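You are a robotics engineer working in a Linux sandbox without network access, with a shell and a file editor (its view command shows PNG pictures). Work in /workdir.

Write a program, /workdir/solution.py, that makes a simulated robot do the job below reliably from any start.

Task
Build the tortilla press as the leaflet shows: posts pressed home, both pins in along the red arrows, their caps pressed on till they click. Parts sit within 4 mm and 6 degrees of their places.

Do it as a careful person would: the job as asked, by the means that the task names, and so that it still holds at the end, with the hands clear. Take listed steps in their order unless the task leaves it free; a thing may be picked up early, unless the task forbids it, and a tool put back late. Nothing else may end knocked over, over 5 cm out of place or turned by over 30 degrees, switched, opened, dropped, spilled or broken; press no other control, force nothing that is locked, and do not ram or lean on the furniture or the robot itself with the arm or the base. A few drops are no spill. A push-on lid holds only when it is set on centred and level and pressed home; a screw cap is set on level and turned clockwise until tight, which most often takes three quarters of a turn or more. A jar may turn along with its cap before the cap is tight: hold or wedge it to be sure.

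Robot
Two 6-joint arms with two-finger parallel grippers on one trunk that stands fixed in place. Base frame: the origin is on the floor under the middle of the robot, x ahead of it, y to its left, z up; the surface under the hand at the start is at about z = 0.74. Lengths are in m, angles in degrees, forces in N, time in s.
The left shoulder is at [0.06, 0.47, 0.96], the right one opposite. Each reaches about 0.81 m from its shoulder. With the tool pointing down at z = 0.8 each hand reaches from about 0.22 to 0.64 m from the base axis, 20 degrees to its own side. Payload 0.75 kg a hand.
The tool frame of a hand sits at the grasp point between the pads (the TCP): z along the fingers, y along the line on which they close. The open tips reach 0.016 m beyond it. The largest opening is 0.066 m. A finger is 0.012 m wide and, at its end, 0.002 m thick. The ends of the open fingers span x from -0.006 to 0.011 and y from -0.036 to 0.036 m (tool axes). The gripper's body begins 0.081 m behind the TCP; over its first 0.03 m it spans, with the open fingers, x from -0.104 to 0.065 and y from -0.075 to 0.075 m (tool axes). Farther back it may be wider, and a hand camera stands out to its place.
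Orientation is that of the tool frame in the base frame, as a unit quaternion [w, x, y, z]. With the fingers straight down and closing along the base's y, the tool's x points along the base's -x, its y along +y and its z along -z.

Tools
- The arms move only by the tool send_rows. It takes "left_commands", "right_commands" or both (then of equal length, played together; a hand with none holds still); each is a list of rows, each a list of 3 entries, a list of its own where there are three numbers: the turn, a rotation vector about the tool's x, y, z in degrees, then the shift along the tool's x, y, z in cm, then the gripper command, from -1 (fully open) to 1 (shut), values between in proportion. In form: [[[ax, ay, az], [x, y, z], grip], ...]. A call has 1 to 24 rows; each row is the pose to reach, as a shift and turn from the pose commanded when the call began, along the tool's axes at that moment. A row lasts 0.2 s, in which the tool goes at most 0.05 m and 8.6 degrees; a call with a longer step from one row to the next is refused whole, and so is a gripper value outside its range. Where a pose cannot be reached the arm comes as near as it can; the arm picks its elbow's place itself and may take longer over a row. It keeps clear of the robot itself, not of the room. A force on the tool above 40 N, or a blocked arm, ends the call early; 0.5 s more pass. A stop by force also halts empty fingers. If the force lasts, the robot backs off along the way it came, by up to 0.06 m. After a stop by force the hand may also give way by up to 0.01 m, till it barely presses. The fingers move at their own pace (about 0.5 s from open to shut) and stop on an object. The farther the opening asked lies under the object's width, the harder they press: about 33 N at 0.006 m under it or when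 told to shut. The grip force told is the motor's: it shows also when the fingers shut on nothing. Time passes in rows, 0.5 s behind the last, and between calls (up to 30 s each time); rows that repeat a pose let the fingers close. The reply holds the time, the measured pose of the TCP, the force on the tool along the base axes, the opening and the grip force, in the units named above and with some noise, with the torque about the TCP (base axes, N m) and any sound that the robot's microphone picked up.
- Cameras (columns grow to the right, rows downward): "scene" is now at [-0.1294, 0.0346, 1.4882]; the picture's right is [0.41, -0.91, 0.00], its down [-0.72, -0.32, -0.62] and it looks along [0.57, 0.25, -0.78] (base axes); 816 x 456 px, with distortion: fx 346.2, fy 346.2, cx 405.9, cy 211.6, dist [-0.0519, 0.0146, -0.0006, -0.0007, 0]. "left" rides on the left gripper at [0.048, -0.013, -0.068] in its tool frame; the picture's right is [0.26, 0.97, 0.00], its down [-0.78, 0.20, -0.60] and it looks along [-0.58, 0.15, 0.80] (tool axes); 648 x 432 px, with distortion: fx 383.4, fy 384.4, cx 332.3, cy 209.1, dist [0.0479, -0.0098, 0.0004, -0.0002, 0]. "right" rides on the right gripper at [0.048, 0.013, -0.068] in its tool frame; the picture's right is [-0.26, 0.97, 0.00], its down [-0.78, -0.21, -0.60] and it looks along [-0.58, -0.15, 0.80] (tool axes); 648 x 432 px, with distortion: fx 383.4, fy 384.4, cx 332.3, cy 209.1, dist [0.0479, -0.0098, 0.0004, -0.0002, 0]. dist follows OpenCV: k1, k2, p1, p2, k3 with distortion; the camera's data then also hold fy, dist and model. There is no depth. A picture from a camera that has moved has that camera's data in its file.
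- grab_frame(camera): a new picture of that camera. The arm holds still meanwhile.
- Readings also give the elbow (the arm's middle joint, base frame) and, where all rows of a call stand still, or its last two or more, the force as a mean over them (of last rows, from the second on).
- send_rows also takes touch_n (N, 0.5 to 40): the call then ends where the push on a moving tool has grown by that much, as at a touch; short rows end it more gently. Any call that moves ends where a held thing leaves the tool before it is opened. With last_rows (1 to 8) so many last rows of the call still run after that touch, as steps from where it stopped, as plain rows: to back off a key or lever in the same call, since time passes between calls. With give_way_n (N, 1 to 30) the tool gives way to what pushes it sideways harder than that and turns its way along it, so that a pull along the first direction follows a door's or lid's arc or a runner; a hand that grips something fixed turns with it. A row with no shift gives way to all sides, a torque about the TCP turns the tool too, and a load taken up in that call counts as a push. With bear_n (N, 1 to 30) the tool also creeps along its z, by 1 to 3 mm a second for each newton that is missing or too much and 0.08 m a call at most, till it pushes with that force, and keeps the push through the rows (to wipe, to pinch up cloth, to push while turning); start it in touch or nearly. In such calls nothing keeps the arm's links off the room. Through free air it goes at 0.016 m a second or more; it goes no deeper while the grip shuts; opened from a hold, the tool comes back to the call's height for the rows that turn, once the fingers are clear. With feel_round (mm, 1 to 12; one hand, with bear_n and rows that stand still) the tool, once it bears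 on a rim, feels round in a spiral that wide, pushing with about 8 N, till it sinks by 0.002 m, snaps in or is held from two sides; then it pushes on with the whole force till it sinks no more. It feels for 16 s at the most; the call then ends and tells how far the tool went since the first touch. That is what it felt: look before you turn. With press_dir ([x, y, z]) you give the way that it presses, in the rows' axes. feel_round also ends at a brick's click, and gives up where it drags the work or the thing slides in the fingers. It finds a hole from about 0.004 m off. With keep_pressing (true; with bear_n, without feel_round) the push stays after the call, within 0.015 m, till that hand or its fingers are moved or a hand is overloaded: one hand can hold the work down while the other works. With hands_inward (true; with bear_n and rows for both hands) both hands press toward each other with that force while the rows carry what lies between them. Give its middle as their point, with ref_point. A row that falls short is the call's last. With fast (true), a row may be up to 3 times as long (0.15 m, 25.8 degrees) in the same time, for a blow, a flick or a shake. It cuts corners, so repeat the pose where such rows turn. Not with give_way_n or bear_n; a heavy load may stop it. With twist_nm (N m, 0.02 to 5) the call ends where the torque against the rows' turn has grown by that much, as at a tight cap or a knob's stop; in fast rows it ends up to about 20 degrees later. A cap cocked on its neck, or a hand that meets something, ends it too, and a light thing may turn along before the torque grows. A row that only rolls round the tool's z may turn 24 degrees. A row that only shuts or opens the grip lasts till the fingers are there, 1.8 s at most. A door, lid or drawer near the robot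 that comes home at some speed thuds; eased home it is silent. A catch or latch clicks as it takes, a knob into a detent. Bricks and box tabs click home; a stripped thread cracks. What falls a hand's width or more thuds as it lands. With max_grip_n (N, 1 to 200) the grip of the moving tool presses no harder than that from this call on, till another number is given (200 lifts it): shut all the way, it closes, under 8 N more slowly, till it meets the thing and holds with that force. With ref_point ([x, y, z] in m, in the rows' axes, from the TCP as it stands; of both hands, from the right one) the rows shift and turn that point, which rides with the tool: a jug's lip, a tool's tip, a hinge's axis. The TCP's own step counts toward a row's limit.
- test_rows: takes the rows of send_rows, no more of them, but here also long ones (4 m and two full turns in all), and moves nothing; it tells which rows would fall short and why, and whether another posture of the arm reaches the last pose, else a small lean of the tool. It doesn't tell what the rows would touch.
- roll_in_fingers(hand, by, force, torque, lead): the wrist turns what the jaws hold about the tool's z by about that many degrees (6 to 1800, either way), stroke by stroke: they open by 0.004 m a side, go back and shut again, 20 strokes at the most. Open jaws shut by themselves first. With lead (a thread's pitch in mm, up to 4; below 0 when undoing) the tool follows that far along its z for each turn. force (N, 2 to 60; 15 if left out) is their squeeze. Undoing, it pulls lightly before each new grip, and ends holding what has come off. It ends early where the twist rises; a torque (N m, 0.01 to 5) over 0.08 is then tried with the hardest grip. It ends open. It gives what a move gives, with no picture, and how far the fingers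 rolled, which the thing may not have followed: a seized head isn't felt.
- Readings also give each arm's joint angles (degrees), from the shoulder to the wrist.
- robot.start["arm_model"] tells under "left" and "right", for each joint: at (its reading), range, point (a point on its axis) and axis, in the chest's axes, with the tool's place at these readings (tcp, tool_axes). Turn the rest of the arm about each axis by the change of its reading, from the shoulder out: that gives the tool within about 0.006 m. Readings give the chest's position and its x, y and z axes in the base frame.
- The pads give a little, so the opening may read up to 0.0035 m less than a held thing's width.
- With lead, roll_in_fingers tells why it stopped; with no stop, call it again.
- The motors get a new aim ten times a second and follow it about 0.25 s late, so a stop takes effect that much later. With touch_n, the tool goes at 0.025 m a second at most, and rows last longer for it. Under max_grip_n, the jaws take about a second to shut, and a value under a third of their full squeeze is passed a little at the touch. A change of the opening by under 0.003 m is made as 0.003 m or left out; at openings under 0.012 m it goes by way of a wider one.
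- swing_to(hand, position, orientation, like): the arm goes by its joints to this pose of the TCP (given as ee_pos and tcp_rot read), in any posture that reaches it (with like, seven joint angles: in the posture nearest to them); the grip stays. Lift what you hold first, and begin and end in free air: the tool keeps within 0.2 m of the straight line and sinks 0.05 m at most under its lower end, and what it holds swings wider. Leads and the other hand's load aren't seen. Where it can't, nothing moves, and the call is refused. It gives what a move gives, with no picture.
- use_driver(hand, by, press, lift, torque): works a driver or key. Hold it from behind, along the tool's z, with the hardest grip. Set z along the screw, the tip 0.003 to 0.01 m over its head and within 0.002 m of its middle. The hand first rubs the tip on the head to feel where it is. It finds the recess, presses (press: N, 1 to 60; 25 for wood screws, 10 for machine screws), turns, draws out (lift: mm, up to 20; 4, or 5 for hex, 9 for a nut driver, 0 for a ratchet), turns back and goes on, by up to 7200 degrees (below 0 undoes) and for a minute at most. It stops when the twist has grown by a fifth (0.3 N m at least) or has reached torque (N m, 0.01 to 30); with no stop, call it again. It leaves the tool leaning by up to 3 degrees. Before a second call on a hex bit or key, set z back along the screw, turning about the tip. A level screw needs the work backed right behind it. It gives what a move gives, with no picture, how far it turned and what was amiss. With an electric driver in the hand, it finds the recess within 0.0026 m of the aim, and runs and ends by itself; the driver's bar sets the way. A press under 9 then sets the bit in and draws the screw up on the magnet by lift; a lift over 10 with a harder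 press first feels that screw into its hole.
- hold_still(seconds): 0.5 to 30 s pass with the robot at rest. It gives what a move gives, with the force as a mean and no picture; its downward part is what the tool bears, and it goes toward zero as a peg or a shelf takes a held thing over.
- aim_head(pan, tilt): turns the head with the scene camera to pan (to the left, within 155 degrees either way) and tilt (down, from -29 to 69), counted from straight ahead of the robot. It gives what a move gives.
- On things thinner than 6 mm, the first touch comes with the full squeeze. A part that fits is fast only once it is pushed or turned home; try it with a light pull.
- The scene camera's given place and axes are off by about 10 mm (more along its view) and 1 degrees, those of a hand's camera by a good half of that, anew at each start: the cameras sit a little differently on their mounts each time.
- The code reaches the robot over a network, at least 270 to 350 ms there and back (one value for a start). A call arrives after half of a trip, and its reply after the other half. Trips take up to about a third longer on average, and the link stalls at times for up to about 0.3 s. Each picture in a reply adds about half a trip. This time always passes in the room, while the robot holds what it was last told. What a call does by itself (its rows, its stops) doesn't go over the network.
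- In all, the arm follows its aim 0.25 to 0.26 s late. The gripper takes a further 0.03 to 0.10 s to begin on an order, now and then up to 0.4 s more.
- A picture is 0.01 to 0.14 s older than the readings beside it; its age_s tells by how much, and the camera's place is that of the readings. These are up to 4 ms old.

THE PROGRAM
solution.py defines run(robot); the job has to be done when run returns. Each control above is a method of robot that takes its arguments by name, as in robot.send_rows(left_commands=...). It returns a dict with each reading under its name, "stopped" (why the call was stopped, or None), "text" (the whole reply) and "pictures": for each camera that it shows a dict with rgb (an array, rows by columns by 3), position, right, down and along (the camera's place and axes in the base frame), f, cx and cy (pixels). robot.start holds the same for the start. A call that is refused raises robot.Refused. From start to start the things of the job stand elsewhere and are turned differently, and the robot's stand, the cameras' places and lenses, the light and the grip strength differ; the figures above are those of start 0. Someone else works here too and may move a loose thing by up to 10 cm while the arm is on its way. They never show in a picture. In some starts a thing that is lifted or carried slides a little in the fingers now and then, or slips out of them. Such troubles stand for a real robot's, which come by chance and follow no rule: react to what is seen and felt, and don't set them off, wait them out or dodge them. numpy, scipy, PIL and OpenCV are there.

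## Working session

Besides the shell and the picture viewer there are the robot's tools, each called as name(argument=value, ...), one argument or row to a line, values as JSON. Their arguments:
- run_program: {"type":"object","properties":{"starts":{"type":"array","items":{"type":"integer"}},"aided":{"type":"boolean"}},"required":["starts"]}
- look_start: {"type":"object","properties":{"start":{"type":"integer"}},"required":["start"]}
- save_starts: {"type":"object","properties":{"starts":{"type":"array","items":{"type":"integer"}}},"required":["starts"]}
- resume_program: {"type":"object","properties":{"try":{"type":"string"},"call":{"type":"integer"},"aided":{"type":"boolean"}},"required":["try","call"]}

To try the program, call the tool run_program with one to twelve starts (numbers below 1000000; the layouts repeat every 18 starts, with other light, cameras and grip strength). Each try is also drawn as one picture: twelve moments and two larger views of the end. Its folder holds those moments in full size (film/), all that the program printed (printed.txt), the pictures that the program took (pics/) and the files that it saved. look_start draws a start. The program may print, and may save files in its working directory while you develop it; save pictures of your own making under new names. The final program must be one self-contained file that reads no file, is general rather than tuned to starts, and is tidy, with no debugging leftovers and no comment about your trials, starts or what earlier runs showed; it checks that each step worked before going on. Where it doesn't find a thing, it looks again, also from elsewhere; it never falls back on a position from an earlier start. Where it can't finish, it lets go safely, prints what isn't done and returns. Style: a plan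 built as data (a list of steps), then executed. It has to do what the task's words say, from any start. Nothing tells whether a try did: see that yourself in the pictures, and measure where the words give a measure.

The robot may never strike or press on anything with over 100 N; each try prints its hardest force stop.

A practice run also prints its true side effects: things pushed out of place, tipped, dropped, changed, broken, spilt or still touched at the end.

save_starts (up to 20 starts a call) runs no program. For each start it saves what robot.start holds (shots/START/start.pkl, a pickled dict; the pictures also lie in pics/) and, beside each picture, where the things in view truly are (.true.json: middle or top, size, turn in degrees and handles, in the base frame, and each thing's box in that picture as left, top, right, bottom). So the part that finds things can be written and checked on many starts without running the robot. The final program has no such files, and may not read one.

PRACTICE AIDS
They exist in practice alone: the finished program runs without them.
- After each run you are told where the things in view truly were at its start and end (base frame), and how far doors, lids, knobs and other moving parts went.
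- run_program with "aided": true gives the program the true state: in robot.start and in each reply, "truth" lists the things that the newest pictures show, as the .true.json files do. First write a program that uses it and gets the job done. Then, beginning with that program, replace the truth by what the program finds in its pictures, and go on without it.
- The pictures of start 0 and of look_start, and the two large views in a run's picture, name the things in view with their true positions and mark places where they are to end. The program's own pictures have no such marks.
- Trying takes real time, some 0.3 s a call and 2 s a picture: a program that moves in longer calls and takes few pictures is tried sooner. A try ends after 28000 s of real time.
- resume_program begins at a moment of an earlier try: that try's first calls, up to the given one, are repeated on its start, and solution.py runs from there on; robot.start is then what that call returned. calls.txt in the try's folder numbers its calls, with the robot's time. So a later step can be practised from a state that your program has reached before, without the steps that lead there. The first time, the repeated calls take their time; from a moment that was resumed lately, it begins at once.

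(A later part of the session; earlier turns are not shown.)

View /workdir/runs/033_start373/film.png

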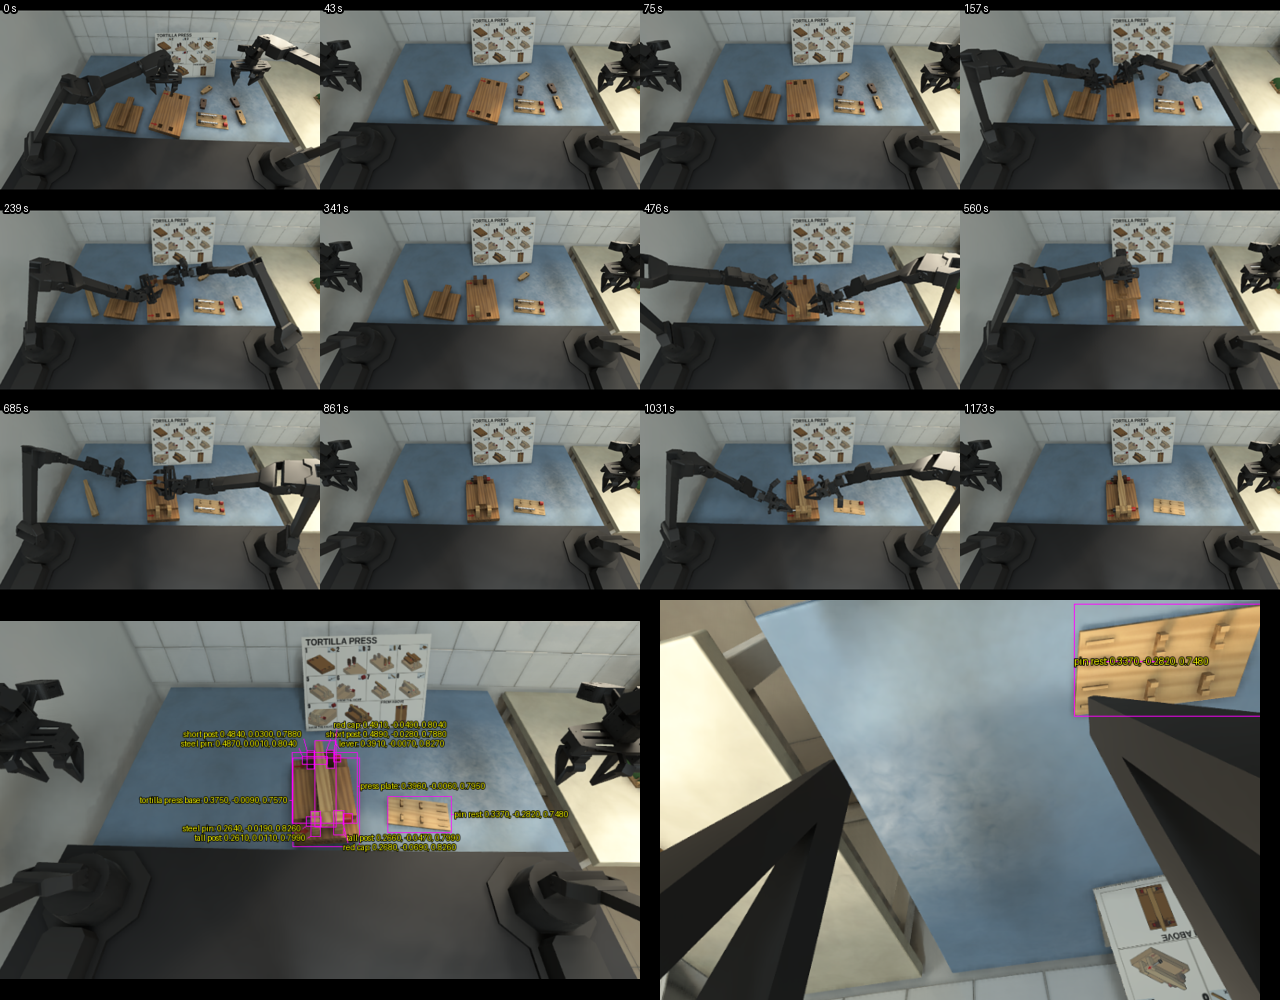

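run_program(
  starts=[360,361,362,363,364,365,386,387,388,389,393,394],
)

```text
start 360: the program ran to its end; ended at 1115 s after 594 calls; force stops 0; side effects: none; picture: runs/034_start360/film.png
truly, at the start (base frame, m): tortilla press base middle [0.431, 0.035, 0.757], turned 83.0 degrees; press plate middle [0.4, 0.247, 0.761], turned -95.0 degrees; lever middle [0.408, 0.379, 0.751], turned -89.0 degrees; steel pin middle [0.345, -0.168, 0.757], turned -2.0 degrees; steel pin middle [0.297, -0.167, 0.757], turned -2.0 degrees; short post middle [0.732, -0.209, 0.75], turned 130.0 degrees; short post middle [0.659, -0.152, 0.75], turned -94.0 degrees; tall post middle [0.468, -0.162, 0.75], turned 30.0 degrees; tall post middle [0.474, -0.253, 0.75], turned -153.0 degrees; red cap middle [0.342, -0.262, 0.756], turned -2.0 degrees; red cap middle [0.294, -0.261, 0.756], turned -2.0 degrees; pin rest middle [0.321, -0.193, 0.748], turned -92.0 degrees
truly, at the end (base frame, m): tortilla press base middle [0.379, 0.014, 0.757], turned 95.0 degrees; press plate middle [0.358, 0.013, 0.795], turned 95.0 degrees; lever middle [0.364, 0.013, 0.827], turned 95.0 degrees; steel pin middle [0.268, 0.003, 0.804], turned -174.0 degrees; steel pin middle [0.491, 0.024, 0.826], turned 5.0 degrees; short post middle [0.27, -0.024, 0.788], turned -85.0 degrees; short post middle [0.265, 0.034, 0.788], turned -85.0 degrees; tall post middle [0.489, 0.053, 0.799], turned -85.0 degrees; tall post middle [0.493, -0.005, 0.799], turned -85.0 degrees; red cap middle [0.487, 0.074, 0.826], turned 5.0 degrees; red cap middle [0.263, 0.054, 0.804], turned 6.0 degrees; pin rest middle [0.32, -0.194, 0.748], turned -92.0 degrees
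The press is built.

start 361: the program ran to its end; ended at 1123 s after 585 calls; force stops 0; side effects: none; picture: runs/034_start361/film.png
truly, at the start (base frame, m): tortilla press base middle [0.349, -0.064, 0.757], turned -94.0 degrees; press plate middle [0.358, 0.216, 0.761], turned -68.0 degrees; lever middle [0.409, 0.444, 0.751], turned 115.0 degrees; steel pin middle [0.294, -0.268, 0.757], turned -6.0 degrees; steel pin middle [0.246, -0.263, 0.757], turned -6.0 degrees; short post middle [0.395, -0.359, 0.75], turned 118.0 degrees; short post middle [0.331, -0.473, 0.75], turned -136.0 degrees; tall post middle [0.412, -0.258, 0.75], turned -28.0 degrees; tall post middle [0.656, -0.211, 0.75], turned -18.0 degrees; red cap middle [0.284, -0.362, 0.756], turned -6.0 degrees; red cap middle [0.236, -0.356, 0.756], turned -6.0 degrees; pin rest middle [0.268, -0.291, 0.748], turned -96.0 degrees; leaflet middle [0.712, 0.088, 0.873], turned -89.0 degrees
truly, at the end (base frame, m): tortilla press base middle [0.381, -0.013, 0.757], turned -83.0 degrees; press plate middle [0.402, -0.01, 0.795], turned -83.0 degrees; lever middle [0.396, -0.011, 0.827], turned -83.0 degrees; steel pin middle [0.492, 0.001, 0.804], turned 8.0 degrees; steel pin middle [0.27, -0.027, 0.826], turned 7.0 degrees; short post middle [0.489, 0.03, 0.788], turned -83.0 degrees; short post middle [0.496, -0.028, 0.788], turned -83.0 degrees; tall post middle [0.273, -0.055, 0.799], turned -83.0 degrees; tall post middle [0.266, 0.002, 0.799], turned -83.0 degrees; red cap middle [0.499, -0.049, 0.804], turned 8.0 degrees; red cap middle [0.276, -0.077, 0.826], turned -173.0 degrees; pin rest middle [0.266, -0.291, 0.748], turned -96.0 degrees
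plate pin: the pin slipped out of the right hand
lever: the lever lies otherwise than expected
The press is built.

start 362: the program ran to its end; ended at 1207 s after 636 calls; force stops 0; side effects: none; picture: runs/034_start362/film.png
truly, at the start (base frame, m): tortilla press base middle [0.358, 0.042, 0.757], turned -91.0 degrees; press plate middle [0.419, 0.237, 0.761], turned -91.0 degrees; lever middle [0.42, 0.402, 0.751], turned 84.0 degrees; steel pin middle [0.282, -0.194, 0.757], turned 15.0 degrees; steel pin middle [0.235, -0.206, 0.757], turned 15.0 degrees; short post middle [0.399, -0.195, 0.75], turned -126.0 degrees; short post middle [0.504, -0.246, 0.75], turned -83.0 degrees; tall post middle [0.412, -0.303, 0.75], turned 149.0 degrees; tall post middle [0.472, -0.114, 0.75], turned -67.0 degrees; red cap middle [0.306, -0.285, 0.756], turned 15.0 degrees; red cap middle [0.259, -0.297, 0.756], turned 15.0 degrees; pin rest middle [0.266, -0.225, 0.748], turned -75.0 degrees; leaflet middle [0.733, -0.055, 0.873], turned -91.0 degrees
truly, at the end (base frame, m): tortilla press base middle [0.38, 0.016, 0.757], turned -103.0 degrees; press plate middle [0.4, 0.012, 0.795], turned -103.0 degrees; lever middle [0.395, 0.011, 0.827], turned -103.0 degrees; steel pin middle [0.489, -0.009, 0.804], turned 167.0 degrees; steel pin middle [0.271, 0.039, 0.826], turned -13.0 degrees; short post middle [0.483, -0.037, 0.788], turned -103.0 degrees; short post middle [0.496, 0.019, 0.788], turned -103.0 degrees; tall post middle [0.264, 0.012, 0.799], turned -103.0 degrees; tall post middle [0.277, 0.069, 0.799], turned -103.0 degrees; red cap middle [0.478, -0.058, 0.804], turned -13.0 degrees; red cap middle [0.26, -0.009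, 0.826], turned 167.0 degrees; pin rest middle [0.265, -0.226, 0.748], turned -76.0 degrees
The press is built.

start 363: the program ran to its end; ended at 1433 s after 764 calls; force stops 0; side effects: none; picture: runs/034_start363/film.png
truly, at the start (base frame, m): tortilla press base middle [0.464, -0.011, 0.757], turned 88.0 degrees; press plate middle [0.442, 0.198, 0.761], turned -84.0 degrees; lever middle [0.384, 0.368, 0.751], turned -91.0 degrees; steel pin middle [0.36, -0.283, 0.757], turned 19.0 degrees; steel pin middle [0.315, -0.299, 0.757], turned 19.0 degrees; short post middle [0.217, 0.022, 0.75], turned -86.0 degrees; short post middle [0.559, -0.307, 0.75], turned -148.0 degrees; tall post middle [0.259, -0.142, 0.75], turned 18.0 degrees; tall post middle [0.498, -0.185, 0.75], turned 96.0 degrees; red cap middle [0.391, -0.372, 0.756], turned 19.0 degrees; red cap middle [0.345, -0.388, 0.756], turned 19.0 degrees; pin rest middle [0.346, -0.315, 0.748], turned -71.0 degrees
truly, at the end (base frame, m): tortilla press base middle [0.39, -0.005, 0.757], turned 84.0 degrees; press plate middle [0.369, -0.002, 0.795], turned 85.0 degrees; lever middle [0.375, -0.003, 0.827], turned 84.0 degrees; steel pin middle [0.279, 0.006, 0.804], turned 174.0 degrees; steel pin middle [0.502, -0.015, 0.826], turned -5.0 degrees; short post middle [0.276, -0.022, 0.788], turned 84.0 degrees; short post middle [0.282, 0.036, 0.788], turned -96.0 degrees; tall post middle [0.499, -0.045, 0.799], turned -96.0 degrees; tall post middle [0.505, 0.013, 0.799], turned -96.0 degrees; red cap middle [0.506, 0.034, 0.826], turned -5.0 degrees; red cap middle [0.284, 0.056, 0.804], turned -6.0 degrees; pin rest middle [0.345, -0.316, 0.748],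 turned -71.0 degrees
plate: the base is not where it was
The press is built.

start 364: the program ran to its end; ended at 1244 s after 676 calls; force stops 0; side effects: none; picture: runs/034_start364/film.png
truly, at the start (base frame, m): tortilla press base middle [0.42, -0.069, 0.757], turned -89.0 degrees; press plate middle [0.418, 0.137, 0.761], turned -82.0 degrees; lever middle [0.415, 0.313, 0.751], turned -77.0 degrees; steel pin middle [0.288, -0.318, 0.757], turned 5.0 degrees; steel pin middle [0.24, -0.323, 0.757], turned 5.0 degrees; short post middle [0.401, -0.259, 0.75], turned -74.0 degrees; short post middle [0.563, -0.38, 0.75], turned -147.0 degrees; tall post middle [0.493, -0.225, 0.75], turned -7.0 degrees; tall post middle [0.416, -0.407, 0.75], turned -109.0 degrees; red cap middle [0.296, -0.412, 0.756], turned 5.0 degrees; red cap middle [0.249, -0.416, 0.756], turned 5.0 degrees; pin rest middle [0.267, -0.346, 0.748], turned -85.0 degrees; leaflet middle [0.741, -0.101, 0.873], turned -87.0 degrees
truly, at the end (base frame, m): tortilla press base middle [0.377, 0.004, 0.757], turned -90.0 degrees; press plate middle [0.398, 0.005, 0.795], turned -90.0 degrees; lever middle [0.392, 0.003, 0.827], turned -90.0 degrees; steel pin middle [0.488, 0.004, 0.804], turned -180.0 degrees; steel pin middle [0.265, 0.004, 0.826], turned -180.0 degrees; short post middle [0.489, 0.034, 0.788], turned -90.0 degrees; short post middle [0.489, -0.024, 0.788], turned -90.0 degrees; tall post middle [0.265, 0.033, 0.799], turned -90.0 degrees; tall post middle [0.265, -0.025, 0.799], turned -90.0 degrees; red cap middle [0.488, -0.046, 0.804], turned 0.0 degrees; red cap middle [0.265, -0.046, 0.826], turned 1.0 degrees; pin rest middle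 [0.266, -0.347, 0.748], turned -85.0 degrees
first short post: the short post lies otherwise than expected
The press is built.

start 365: the program ran to its end; ended at 1209 s after 621 calls; force stops 0; side effects: none; picture: runs/034_start365/film.png
truly, at the start (base frame, m): tortilla press base middle [0.45, 0.079, 0.757], turned -96.0 degrees; press plate middle [0.451, 0.285, 0.761], turned -90.0 degrees; lever middle [0.433, 0.479, 0.751], turned -75.0 degrees; steel pin middle [0.341, -0.129, 0.757], turned -3.0 degrees; steel pin middle [0.293, -0.126, 0.757], turned -3.0 degrees; short post middle [0.285, -0.343, 0.75], turned 122.0 degrees; short post middle [0.527, -0.165, 0.75], turned -59.0 degrees; tall post middle [0.649, -0.152, 0.75], turned -164.0 degrees; tall post middle [0.484, -0.074, 0.75], turned -153.0 degrees; red cap middle [0.336, -0.223, 0.756], turned -3.0 degrees; red cap middle [0.288, -0.22, 0.756], turned -3.0 degrees; pin rest middle [0.316, -0.154, 0.748], turned -93.0 degrees
truly, at the end (base frame, m): tortilla press base middle [0.376, 0.025, 0.757], turned -99.0 degrees; press plate middle [0.396, 0.023, 0.795], turned -99.0 degrees; lever middle [0.391, 0.022, 0.827], turned -99.0 degrees; steel pin middle [0.487, 0.007, 0.804], turned 171.0 degrees; steel pin middle [0.265, 0.041, 0.826], turned -9.0 degrees; short post middle [0.491, 0.036, 0.788], turned -99.0 degrees; short post middle [0.482, -0.021, 0.788], turned -99.0 degrees; tall post middle [0.261, 0.014, 0.799], turned 81.0 degrees; tall post middle [0.27, 0.071, 0.799], turned -99.0 degrees; red cap middle [0.479, -0.043, 0.804], turned -9.0 degrees; red cap middle [0.257, -0.008, 0.826], turned 171.0 degrees
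The press is built.

start 386: the program ran to its end; ended at 1292 s after 686 calls; force stops 0; side effects: none; picture: runs/034_start386/film.png
truly, at the start (base frame, m): tortilla press base middle [0.498, -0.068, 0.757], turned -93.0 degrees; press plate middle [0.577, 0.131, 0.761], turned -88.0 degrees; lever middle [0.562, 0.302, 0.751], turned -71.0 degrees; steel pin middle [0.463, -0.326, 0.757], turned -28.0 degrees; steel pin middle [0.42, -0.303, 0.757], turned -28.0 degrees; short post middle [0.504, -0.2, 0.75], turned 179.0 degrees; short post middle [0.724, -0.287, 0.75], turned 95.0 degrees; tall post middle [0.617, -0.272, 0.75], turned 76.0 degrees; tall post middle [0.381, -0.231, 0.75], turned -158.0 degrees; red cap middle [0.418, -0.409, 0.756], turned -28.0 degrees; red cap middle [0.376, -0.386, 0.756], turned -28.0 degrees; pin rest middle [0.43, -0.338, 0.748], turned -118.0 degrees
truly, at the end (base frame, m): tortilla press base middle [0.404, 0.008, 0.757], turned -87.0 degrees; press plate middle [0.425, 0.01, 0.795], turned -88.0 degrees; lever middle [0.419, 0.009, 0.827], turned -87.0 degrees; steel pin middle [0.516, 0.013, 0.804], turned -178.0 degrees; steel pin middle [0.292, 0.002, 0.826], turned 2.0 degrees; short post middle [0.514, 0.042, 0.788], turned -87.0 degrees; short post middle [0.517, -0.016, 0.788], turned -88.0 degrees; tall post middle [0.291, 0.032, 0.799], turned -88.0 degrees; tall post middle [0.293, -0.026, 0.799], turned -87.0 degrees; red cap middle [0.518, -0.037, 0.804], turned 2.0 degrees; red cap middle [0.294, -0.048, 0.826], turned -178.0 degrees; pin rest middle [0.428, -0.338, 0.748], turned -119.0 degrees
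plate: the plate is 0.4 mm short of its place and 2.3 mm aside
The press is built.

start 387: the program ran to its end; ended at 1142 s after 595 calls; force stops 0; side effects: none; picture: runs/034_start387/film.png
truly, at the start (base frame, m): tortilla press base middle [0.526, -0.047, 0.757], turned 89.0 degrees; press plate middle [0.452, 0.201, 0.761], turned 94.0 degrees; lever middle [0.573, 0.355, 0.751], turned -88.0 degrees; steel pin middle [0.342, -0.244, 0.757], turned -1.0 degrees; steel pin middle [0.294, -0.244, 0.757], turned -1.0 degrees; short post middle [0.464, -0.196, 0.75], turned 55.0 degrees; short post middle [0.633, -0.203, 0.75], turned -107.0 degrees; tall post middle [0.542, -0.198, 0.75], turned 57.0 degrees; tall post middle [0.562, -0.377, 0.75], turned 89.0 degrees; red cap middle [0.341, -0.338, 0.756], turned -1.0 degrees; red cap middle [0.293, -0.338, 0.756], turned -1.0 degrees; pin rest middle [0.318, -0.27, 0.748], turned -91.0 degrees
truly, at the end (base frame, m): tortilla press base middle [0.369, 0.0, 0.757], turned 73.0 degrees; press plate middle [0.349, 0.006, 0.795], turned 73.0 degrees; lever middle [0.354, 0.005, 0.827], turned 73.0 degrees; steel pin middle [0.476, -0.032, 0.826], turned -16.0 degrees; steel pin middle [0.262, 0.032, 0.804], turned 163.0 degrees; short post middle [0.27, 0.06, 0.788], turned -107.0 degrees; short post middle [0.253, 0.005, 0.788], turned 73.0 degrees; tall post middle [0.484, -0.005, 0.799], turned -107.0 degrees; tall post middle [0.467, -0.061, 0.799], turned -107.0 degrees; red cap middle [0.49, 0.016, 0.826], turned -16.0 degrees; red cap middle [0.276, 0.08, 0.804], turned -17.0 degrees; pin rest middle [0.318, -0.27, 0.748], turned -90.0 degrees
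lever: the lever slipped out of the left hand
The press is built.

start 388: the program ran to its end; ended at 1301 s after 704 calls; force stops 0; side effects: none; picture: runs/034_start388/film.png
truly, at the start (base frame, m): tortilla press base middle [0.542, -0.054, 0.757], turned -100.0 degrees; press plate middle [0.586, 0.206, 0.761], turned 156.0 degrees; lever middle [0.59, 0.388, 0.751], turned -83.0 degrees; steel pin middle [0.421, -0.265, 0.757], turned -17.0 degrees; steel pin middle [0.375, -0.251, 0.757], turned -17.0 degrees; short post middle [0.667, -0.348, 0.75], turned 13.0 degrees; short post middle [0.535, -0.339, 0.75], turned -1.0 degrees; tall post middle [0.529, -0.227, 0.75], turned 168.0 degrees; tall post middle [0.661, -0.244, 0.75], turned -156.0 degrees; red cap middle [0.394, -0.355, 0.756], turned -17.0 degrees; red cap middle [0.348, -0.341, 0.756], turned -17.0 degrees; pin rest middle [0.391, -0.283, 0.748], turned -107.0 degrees
truly, at the end (base frame, m): tortilla press base middle [0.417, -0.003, 0.757], turned -95.0 degrees; press plate middle [0.438, -0.004, 0.795], turned -95.0 degrees; lever middle [0.433, -0.006, 0.827], turned -96.0 degrees; steel pin middle [0.305, 0.007, 0.826], turned -6.0 degrees; steel pin middle [0.528, -0.014, 0.804], turned -6.0 degrees; short post middle [0.526, -0.043, 0.788], turned -95.0 degrees; short post middle [0.532, 0.015, 0.788], turned -96.0 degrees; tall post middle [0.309, 0.037, 0.799], turned -96.0 degrees; tall post middle [0.303, -0.021, 0.799], turned -96.0 degrees; red cap middle [0.3, -0.043, 0.826], turned -5.0 degrees; red cap middle [0.523, -0.064, 0.804], turned -6.0 degrees; pin rest middle [0.389, -0.283, 0.748], turned -107.0 degrees
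second short post: the short post lies otherwise than expected
The press is built.

start 389: the program ran to its end; ended at 1185 s after 635 calls; force stops 0; side effects: none; picture: runs/034_start389/film.png
truly, at the start (base frame, m): tortilla press base middle [0.512, 0.029, 0.757], turned -93.0 degrees; press plate middle [0.571, 0.23, 0.761], turned -90.0 degrees; lever middle [0.579, 0.423, 0.751], turned 120.0 degrees; steel pin middle [0.469, -0.21, 0.757], turned -8.0 degrees; steel pin middle [0.421, -0.203, 0.757], turned -8.0 degrees; short post middle [0.393, -0.103, 0.75], turned -15.0 degrees; short post middle [0.553, -0.336, 0.75], turned 144.0 degrees; tall post middle [0.685, -0.131, 0.75], turned 54.0 degrees; tall post middle [0.668, -0.224, 0.75], turned 7.0 degrees; red cap middle [0.455, -0.303, 0.756], turned -8.0 degrees; red cap middle [0.408, -0.296, 0.756], turned -8.0 degrees; pin rest middle [0.442, -0.233, 0.748], turned -98.0 degrees
truly, at the end (base frame, m): tortilla press base middle [0.425, 0.011, 0.757], turned -79.0 degrees; press plate middle [0.446, 0.016, 0.795], turned -79.0 degrees; lever middle [0.44, 0.015, 0.827], turned -79.0 degrees; steel pin middle [0.536, 0.032, 0.804], turned 11.0 degrees; steel pin middle [0.316, -0.011, 0.826], turned 11.0 degrees; short post middle [0.53, 0.061, 0.788], turned -79.0 degrees; short post middle [0.541, 0.004, 0.788], turned -79.0 degrees; tall post middle [0.321, -0.038, 0.799], turned -79.0 degrees; tall post middle [0.31, 0.019, 0.799], turned -79.0 degrees; red cap middle [0.325, -0.06, 0.826], turned -169.0 degrees; red cap middle [0.545, -0.017, 0.804], turned 11.0 degrees
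The press is built.

start 393: the program ran to its end; ended at 1294 s after 684 calls; force stops 0; side effects: none; picture: runs/034_start393/film.png
truly, at the start (base frame, m): tortilla press base middle [0.492, 0.063, 0.757], turned 98.0 degrees; press plate middle [0.489, 0.279, 0.761], turned -88.0 degrees; lever middle [0.478, 0.464, 0.751], turned -86.0 degrees; steel pin middle [0.352, -0.126, 0.757], turned 18.0 degrees; steel pin middle [0.306, -0.141, 0.757], turned 18.0 degrees; short post middle [0.514, -0.127, 0.75], turned 172.0 degrees; short post middle [0.495, -0.264, 0.75], turned -92.0 degrees; tall post middle [0.617, -0.255, 0.75], turned 128.0 degrees; tall post middle [0.411, -0.356, 0.75], turned -134.0 degrees; red cap middle [0.381, -0.215, 0.756], turned 18.0 degrees; red cap middle [0.336, -0.23, 0.756], turned 18.0 degrees; pin rest middle [0.338, -0.158, 0.748], turned -72.0 degrees
truly, at the end (base frame, m): tortilla press base middle [0.38, 0.029, 0.757], turned 87.0 degrees; press plate middle [0.358, 0.032, 0.795], turned 87.0 degrees; lever middle [0.364, 0.03, 0.827], turned 87.0 degrees; steel pin middle [0.492, 0.024, 0.826], turned -3.0 degrees; steel pin middle [0.268, 0.037, 0.804], turned -3.0 degrees; short post middle [0.266, 0.007, 0.788], turned -93.0 degrees; short post middle [0.269, 0.065, 0.788], turned -93.0 degrees; tall post middle [0.49, -0.006, 0.799], turned -93.0 degrees; tall post middle [0.493, 0.052, 0.799], turned -93.0 degrees; red cap middle [0.27, 0.087, 0.804], turned -3.0 degrees; red cap middle [0.495, 0.074, 0.826], turned -3.0 degrees
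The press is built.

start 394: the program ran to its end; ended at 1544 s after 806 calls; force stops 0; side effects: none; picture: runs/034_start394/film.png
truly, at the start (base frame, m): tortilla press base middle [0.402, 0.14, 0.757], turned 90.0 degrees; press plate middle [0.451, 0.35, 0.761], turned -86.0 degrees; lever middle [0.353, 0.522, 0.751], turned -77.0 degrees; steel pin middle [0.396, -0.087, 0.757], turned -15.0 degrees; steel pin middle [0.349, -0.074, 0.757], turned -15.0 degrees; short post middle [0.535, -0.019, 0.75], turned -42.0 degrees; short post middle [0.549, -0.164, 0.75], turned 124.0 degrees; tall post middle [0.254, -0.047, 0.75], turned -100.0 degrees; tall post middle [0.433, -0.257, 0.75], turned 161.0 degrees; red cap middle [0.371, -0.178, 0.756], turned -15.0 degrees; red cap middle [0.325, -0.165, 0.756], turned -15.0 degrees; pin rest middle [0.366, -0.106, 0.748], turned -105.0 degrees; leaflet middle [0.755, 0.191, 0.873], turned -77.0 degrees
truly, at the end (base frame, m): tortilla press base middle [0.384, 0.086, 0.757], turned 93.0 degrees; press plate middle [0.363, 0.085, 0.795], turned 93.0 degrees; lever middle [0.368, 0.085, 0.827], turned 93.0 degrees; steel pin middle [0.272, 0.081, 0.804], turned 3.0 degrees; steel pin middle [0.495, 0.091, 0.826], turned -177.0 degrees; short post middle [0.274, 0.052, 0.788], turned -88.0 degrees; short post middle [0.271, 0.11, 0.788], turned -88.0 degrees; tall post middle [0.495, 0.12, 0.799], turned -87.0 degrees; tall post middle [0.497, 0.062, 0.799], turned -87.0 degrees; red cap middle [0.269, 0.131, 0.804], turned -177.0 degrees; red cap middle [0.493, 0.141, 0.826], turned 3.0 degrees
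The press is built.
```

```bash
cd /workdir; md5sum solution.py dev/solution_v4.py; wc -l solution.py; ls runs | tail -15; cat dev/endcheck.py; head -3 /tmp/b033.txt; ls runs/034_start361
```

```text
683b64188c1b125f4bcce1d47b718c51  solution.py
683b64188c1b125f4bcce1d47b718c51  dev/solution_v4.py
2937 solution.py
033_start375
033_start376
033_start377
034_start360
034_start361
034_start362
034_start363
034_start364
034_start365
034_start386
034_start387
034_start388
034_start389
034_start393
034_start394
# checks pasted end truths: start | base x y yaw | plate x y z yaw | lever x y z yaw | 2 pins x y z | 2 short | 2 tall | 2 caps
import sys,numpy as np
for line in open(sys.argv[1]):
    if not line.strip(): continue
    f=[np.array(p.split(),float) for p in line.split('|')]
    n,(bx,by,yaw),plate,lever=int(f[0][0]),f[1],f[2],f[3];pins,short,tall,caps=[p.reshape(2,3) for p in f[4:8]]
    c,s=np.cos(np.radians(yaw)),np.sin(np.radians(yaw));L=lambda p:np.array([c*(p[0]-bx)+s*(p[1]-by),-s*(p[0]-bx)+c*(p[1]-by),p[2]])*1e3
    err={};err['plate']=np.linalg.norm(L(plate)-(0,21,795));err['lever']=np.linalg.norm(L(lever)-(0,15.5,827))
    err['posts']=max(np.linalg.norm(L(p)-(np.sign(L(p)[0])*29,y,z)) for ps,y,z in((short,112,788),(tall,-112,799)) for p in ps)
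    err['pins']=max(np.linalg.norm(L(p)-((1,112,804) if p[2]<.815 else (1,-112,826))) for p in pins)
    err['caps']=max(np.linalg.norm(L(p)-((51,112,804) if p[2]<.815 else (51,-112,826))) for p in caps)
    d=[1e3*np.linalg.norm(p-k) for p in pins for k in caps if abs(p[2]-k[2])<.005]
    print(n,*[f'{k} {v:.1f}' for k,v in err.items()],'turn',plate[3]-yaw,lever[3]-yaw,'cap-pin',np.round(d,1))
366|0.394 0.04 -95|0.416 0.038 0.795 -95|0.409 0.039 0.827 -95|0.506 0.029 0.804 0.283 0.05 0.826|0.509 0.058 0.788 0.503 0.0 0.788|0.28 0.021 0.799 0.286 0.079 0.799|0.279 0.0 0.826 0.501 -0.021 0.804
367|0.377 -0.024 -103|0.398 -0.028 0.795 -103|0.392 -0.028 0.827 -102|0.268 0.0 0.826 0.487 -0.048 0.804|0.493 -0.02 0.788 0.48 -0.076 0.788|0.274 0.029 0.799 0.262 -0.028 0.799|0.257 -0.049 0.826 0.476 -0.096 0.804
368|0.407 0.026 -86|0.428 0.028 0.795 -86|0.423 0.027 0.827 -86|0.519 0.034 0.804 0.296 0.017 0.826|0.517 0.063 0.788 0.521 0.006 0.788|0.293 0.046 0.799 0.298 -0.011 0.799|0.522 -0.016 0.804 0.299 -0.033 0.826
calls.txt
film
film.png
pics
printed.txt
solution.py
```

```bash
cd /workdir; grep -nE "open\(|np\.load|pickle|imwrite|truth|\.save\(|import " solution.py | head -30; grep -niE "start [0-9]|trial|debug|earlier run|TODO" solution.py | head; for d in runs/034_*; do echo "== $d"; tail -n 4 $d/printed.txt; done
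```

```text
6:from contextlib import suppress
7:from functools import lru_cache, partial
8:from typing import NamedTuple
10:import cv2
11:import numpy as np
12:from scipy.spatial import ConvexHull
13:from scipy.spatial.transform import Rotation
== runs/034_start360
The press is built.
== runs/034_start361
plate pin: the pin slipped out of the right hand
lever: the lever lies otherwise than expected
The press is built.
== runs/034_start362
The press is built.
== runs/034_start363
plate: the base is not where it was
The press is built.
== runs/034_start364
first short post: the short post lies otherwise than expected
The press is built.
== runs/034_start365
The press is built.
== runs/034_start386
plate: the plate is 0.4 mm short of its place and 2.3 mm aside
The press is built.
== runs/034_start387
lever: the lever slipped out of the left hand
The press is built.
== runs/034_start388
second short post: the short post lies otherwise than expected
The press is built.
== runs/034_start389
The press is built.
== runs/034_start393
The press is built.
== runs/034_start394
The press is built.
```

View /workdir/runs/034_start361/film.png

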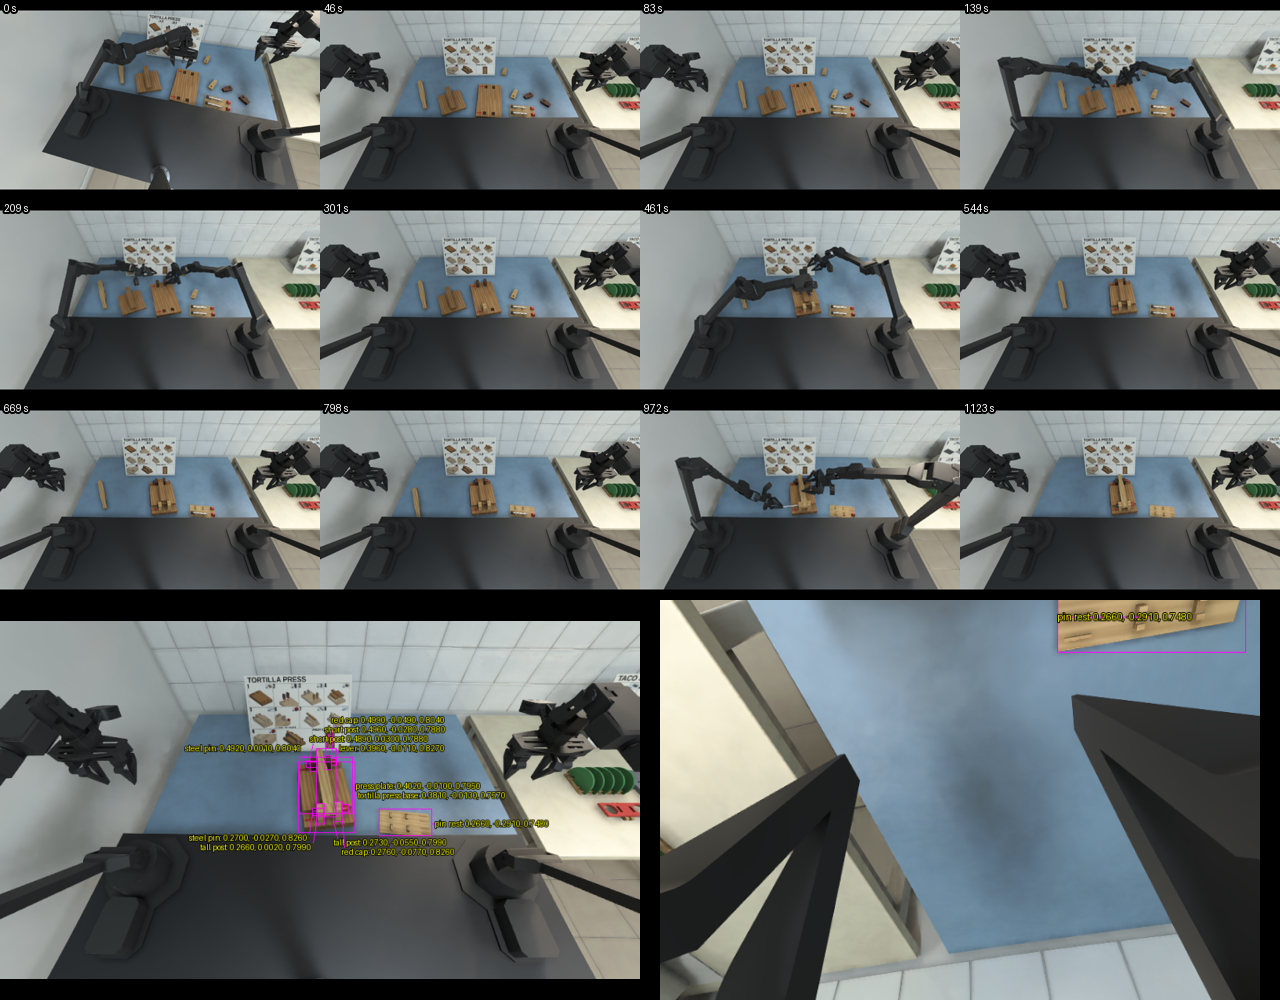

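View /workdir/runs/034_start387/film.png

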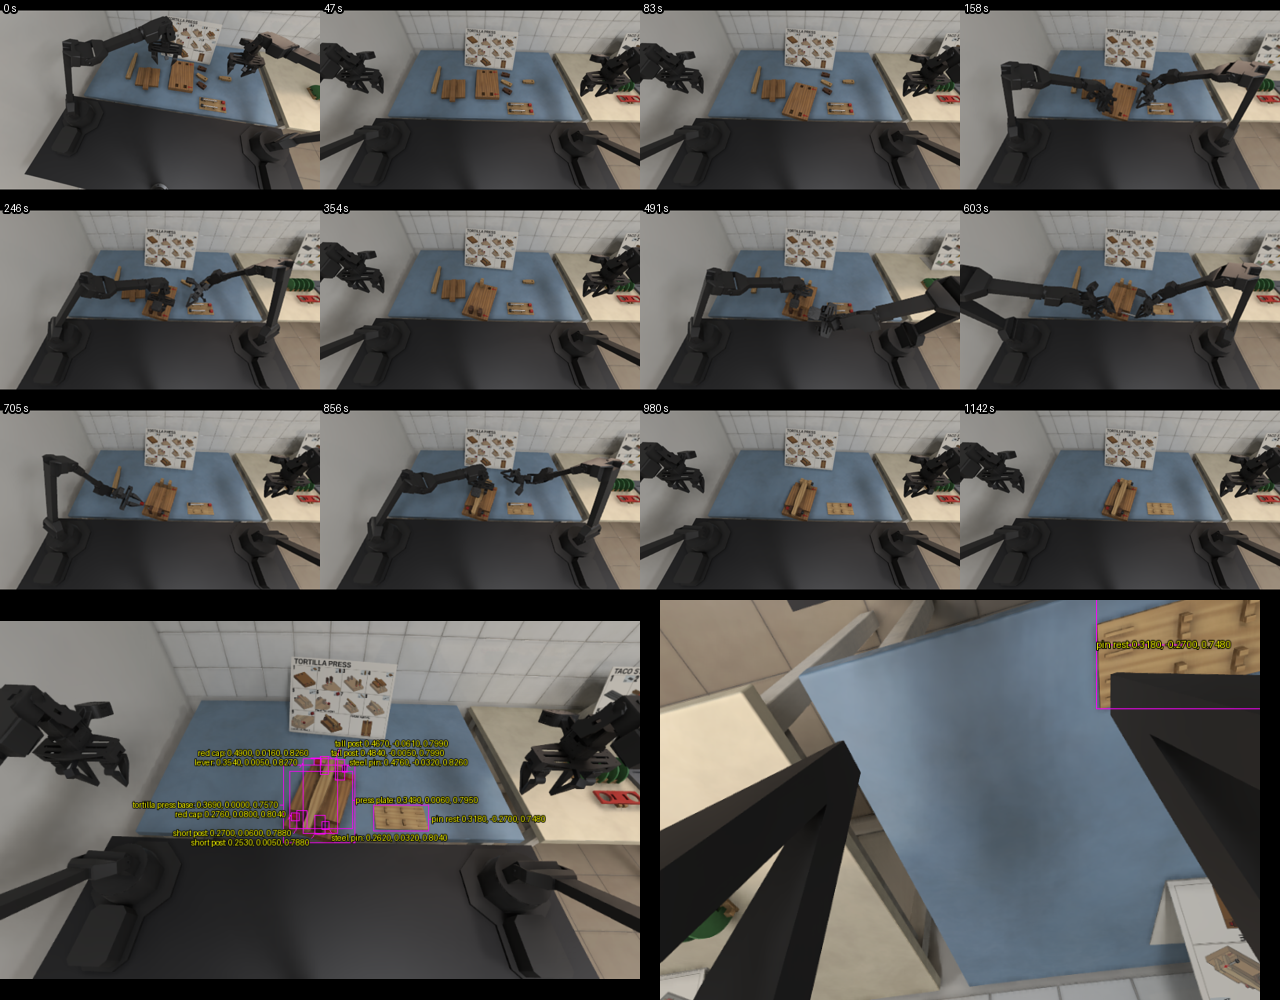

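```bash
cd /workdir; for d in runs/033_* runs/034_*; do echo "$d $(md5sum < $d/solution.py | cut -c1-8): $(tr '\n' '|' < $d/printed.txt)"; done
```

```text
runs/033_start366 683b6418: The press is built.|
runs/033_start367 683b6418: The press is built.|
runs/033_start368 683b6418: The press is built.|
runs/033_start369 683b6418: lever cap: the cap did not click|The press is built.|
runs/033_start370 683b6418: plate: the plate did not come along|plate: the plate is 0.1 mm short of its place and 2.7 mm aside|The press is built.|
runs/033_start371 683b6418: The press is built.|
runs/033_start372 683b6418: second tall post: the tall post lies otherwise than expected|plate: the plate slipped out of the left hand|The press is built.|
runs/033_start373 683b6418: second tall post: the tall post slipped out of the right hand|plate: the plate slipped out of the left hand|The press is built.|
runs/033_start374 683b6418: The press is built.|
runs/033_start375 683b6418: bring the base within reach: the base is not where it was|The press is built.|
runs/033_start376 683b6418: lever: the lever is -0.1 mm short of its place and 2.6 mm aside|The press is built.|
runs/033_start377 683b6418: first short post: the short post slipped out of the right hand|The press is built.|
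runs/034_start360 683b6418: The press is built.|
runs/034_start361 683b6418: plate pin: the pin slipped out of the right hand|lever: the lever lies otherwise than expected|The press is built.|
runs/034_start362 683b6418: The press is built.|
runs/034_start363 683b6418: plate: the base is not where it was|The press is built.|
runs/034_start364 683b6418: first short post: the short post lies otherwise than expected|The press is built.|
runs/034_start365 683b6418: The press is built.|
runs/034_start386 683b6418: plate: the plate is 0.4 mm short of its place and 2.3 mm aside|The press is built.|
runs/034_start387 683b6418: lever: the lever slipped out of the left hand|The press is built.|
runs/034_start388 683b6418: second short post: the short post lies otherwise than expected|The press is built.|
runs/034_start389 683b6418: The press is built.|
runs/034_start393 683b6418: The press is built.|
runs/034_start394 683b6418: The press is built.|
```

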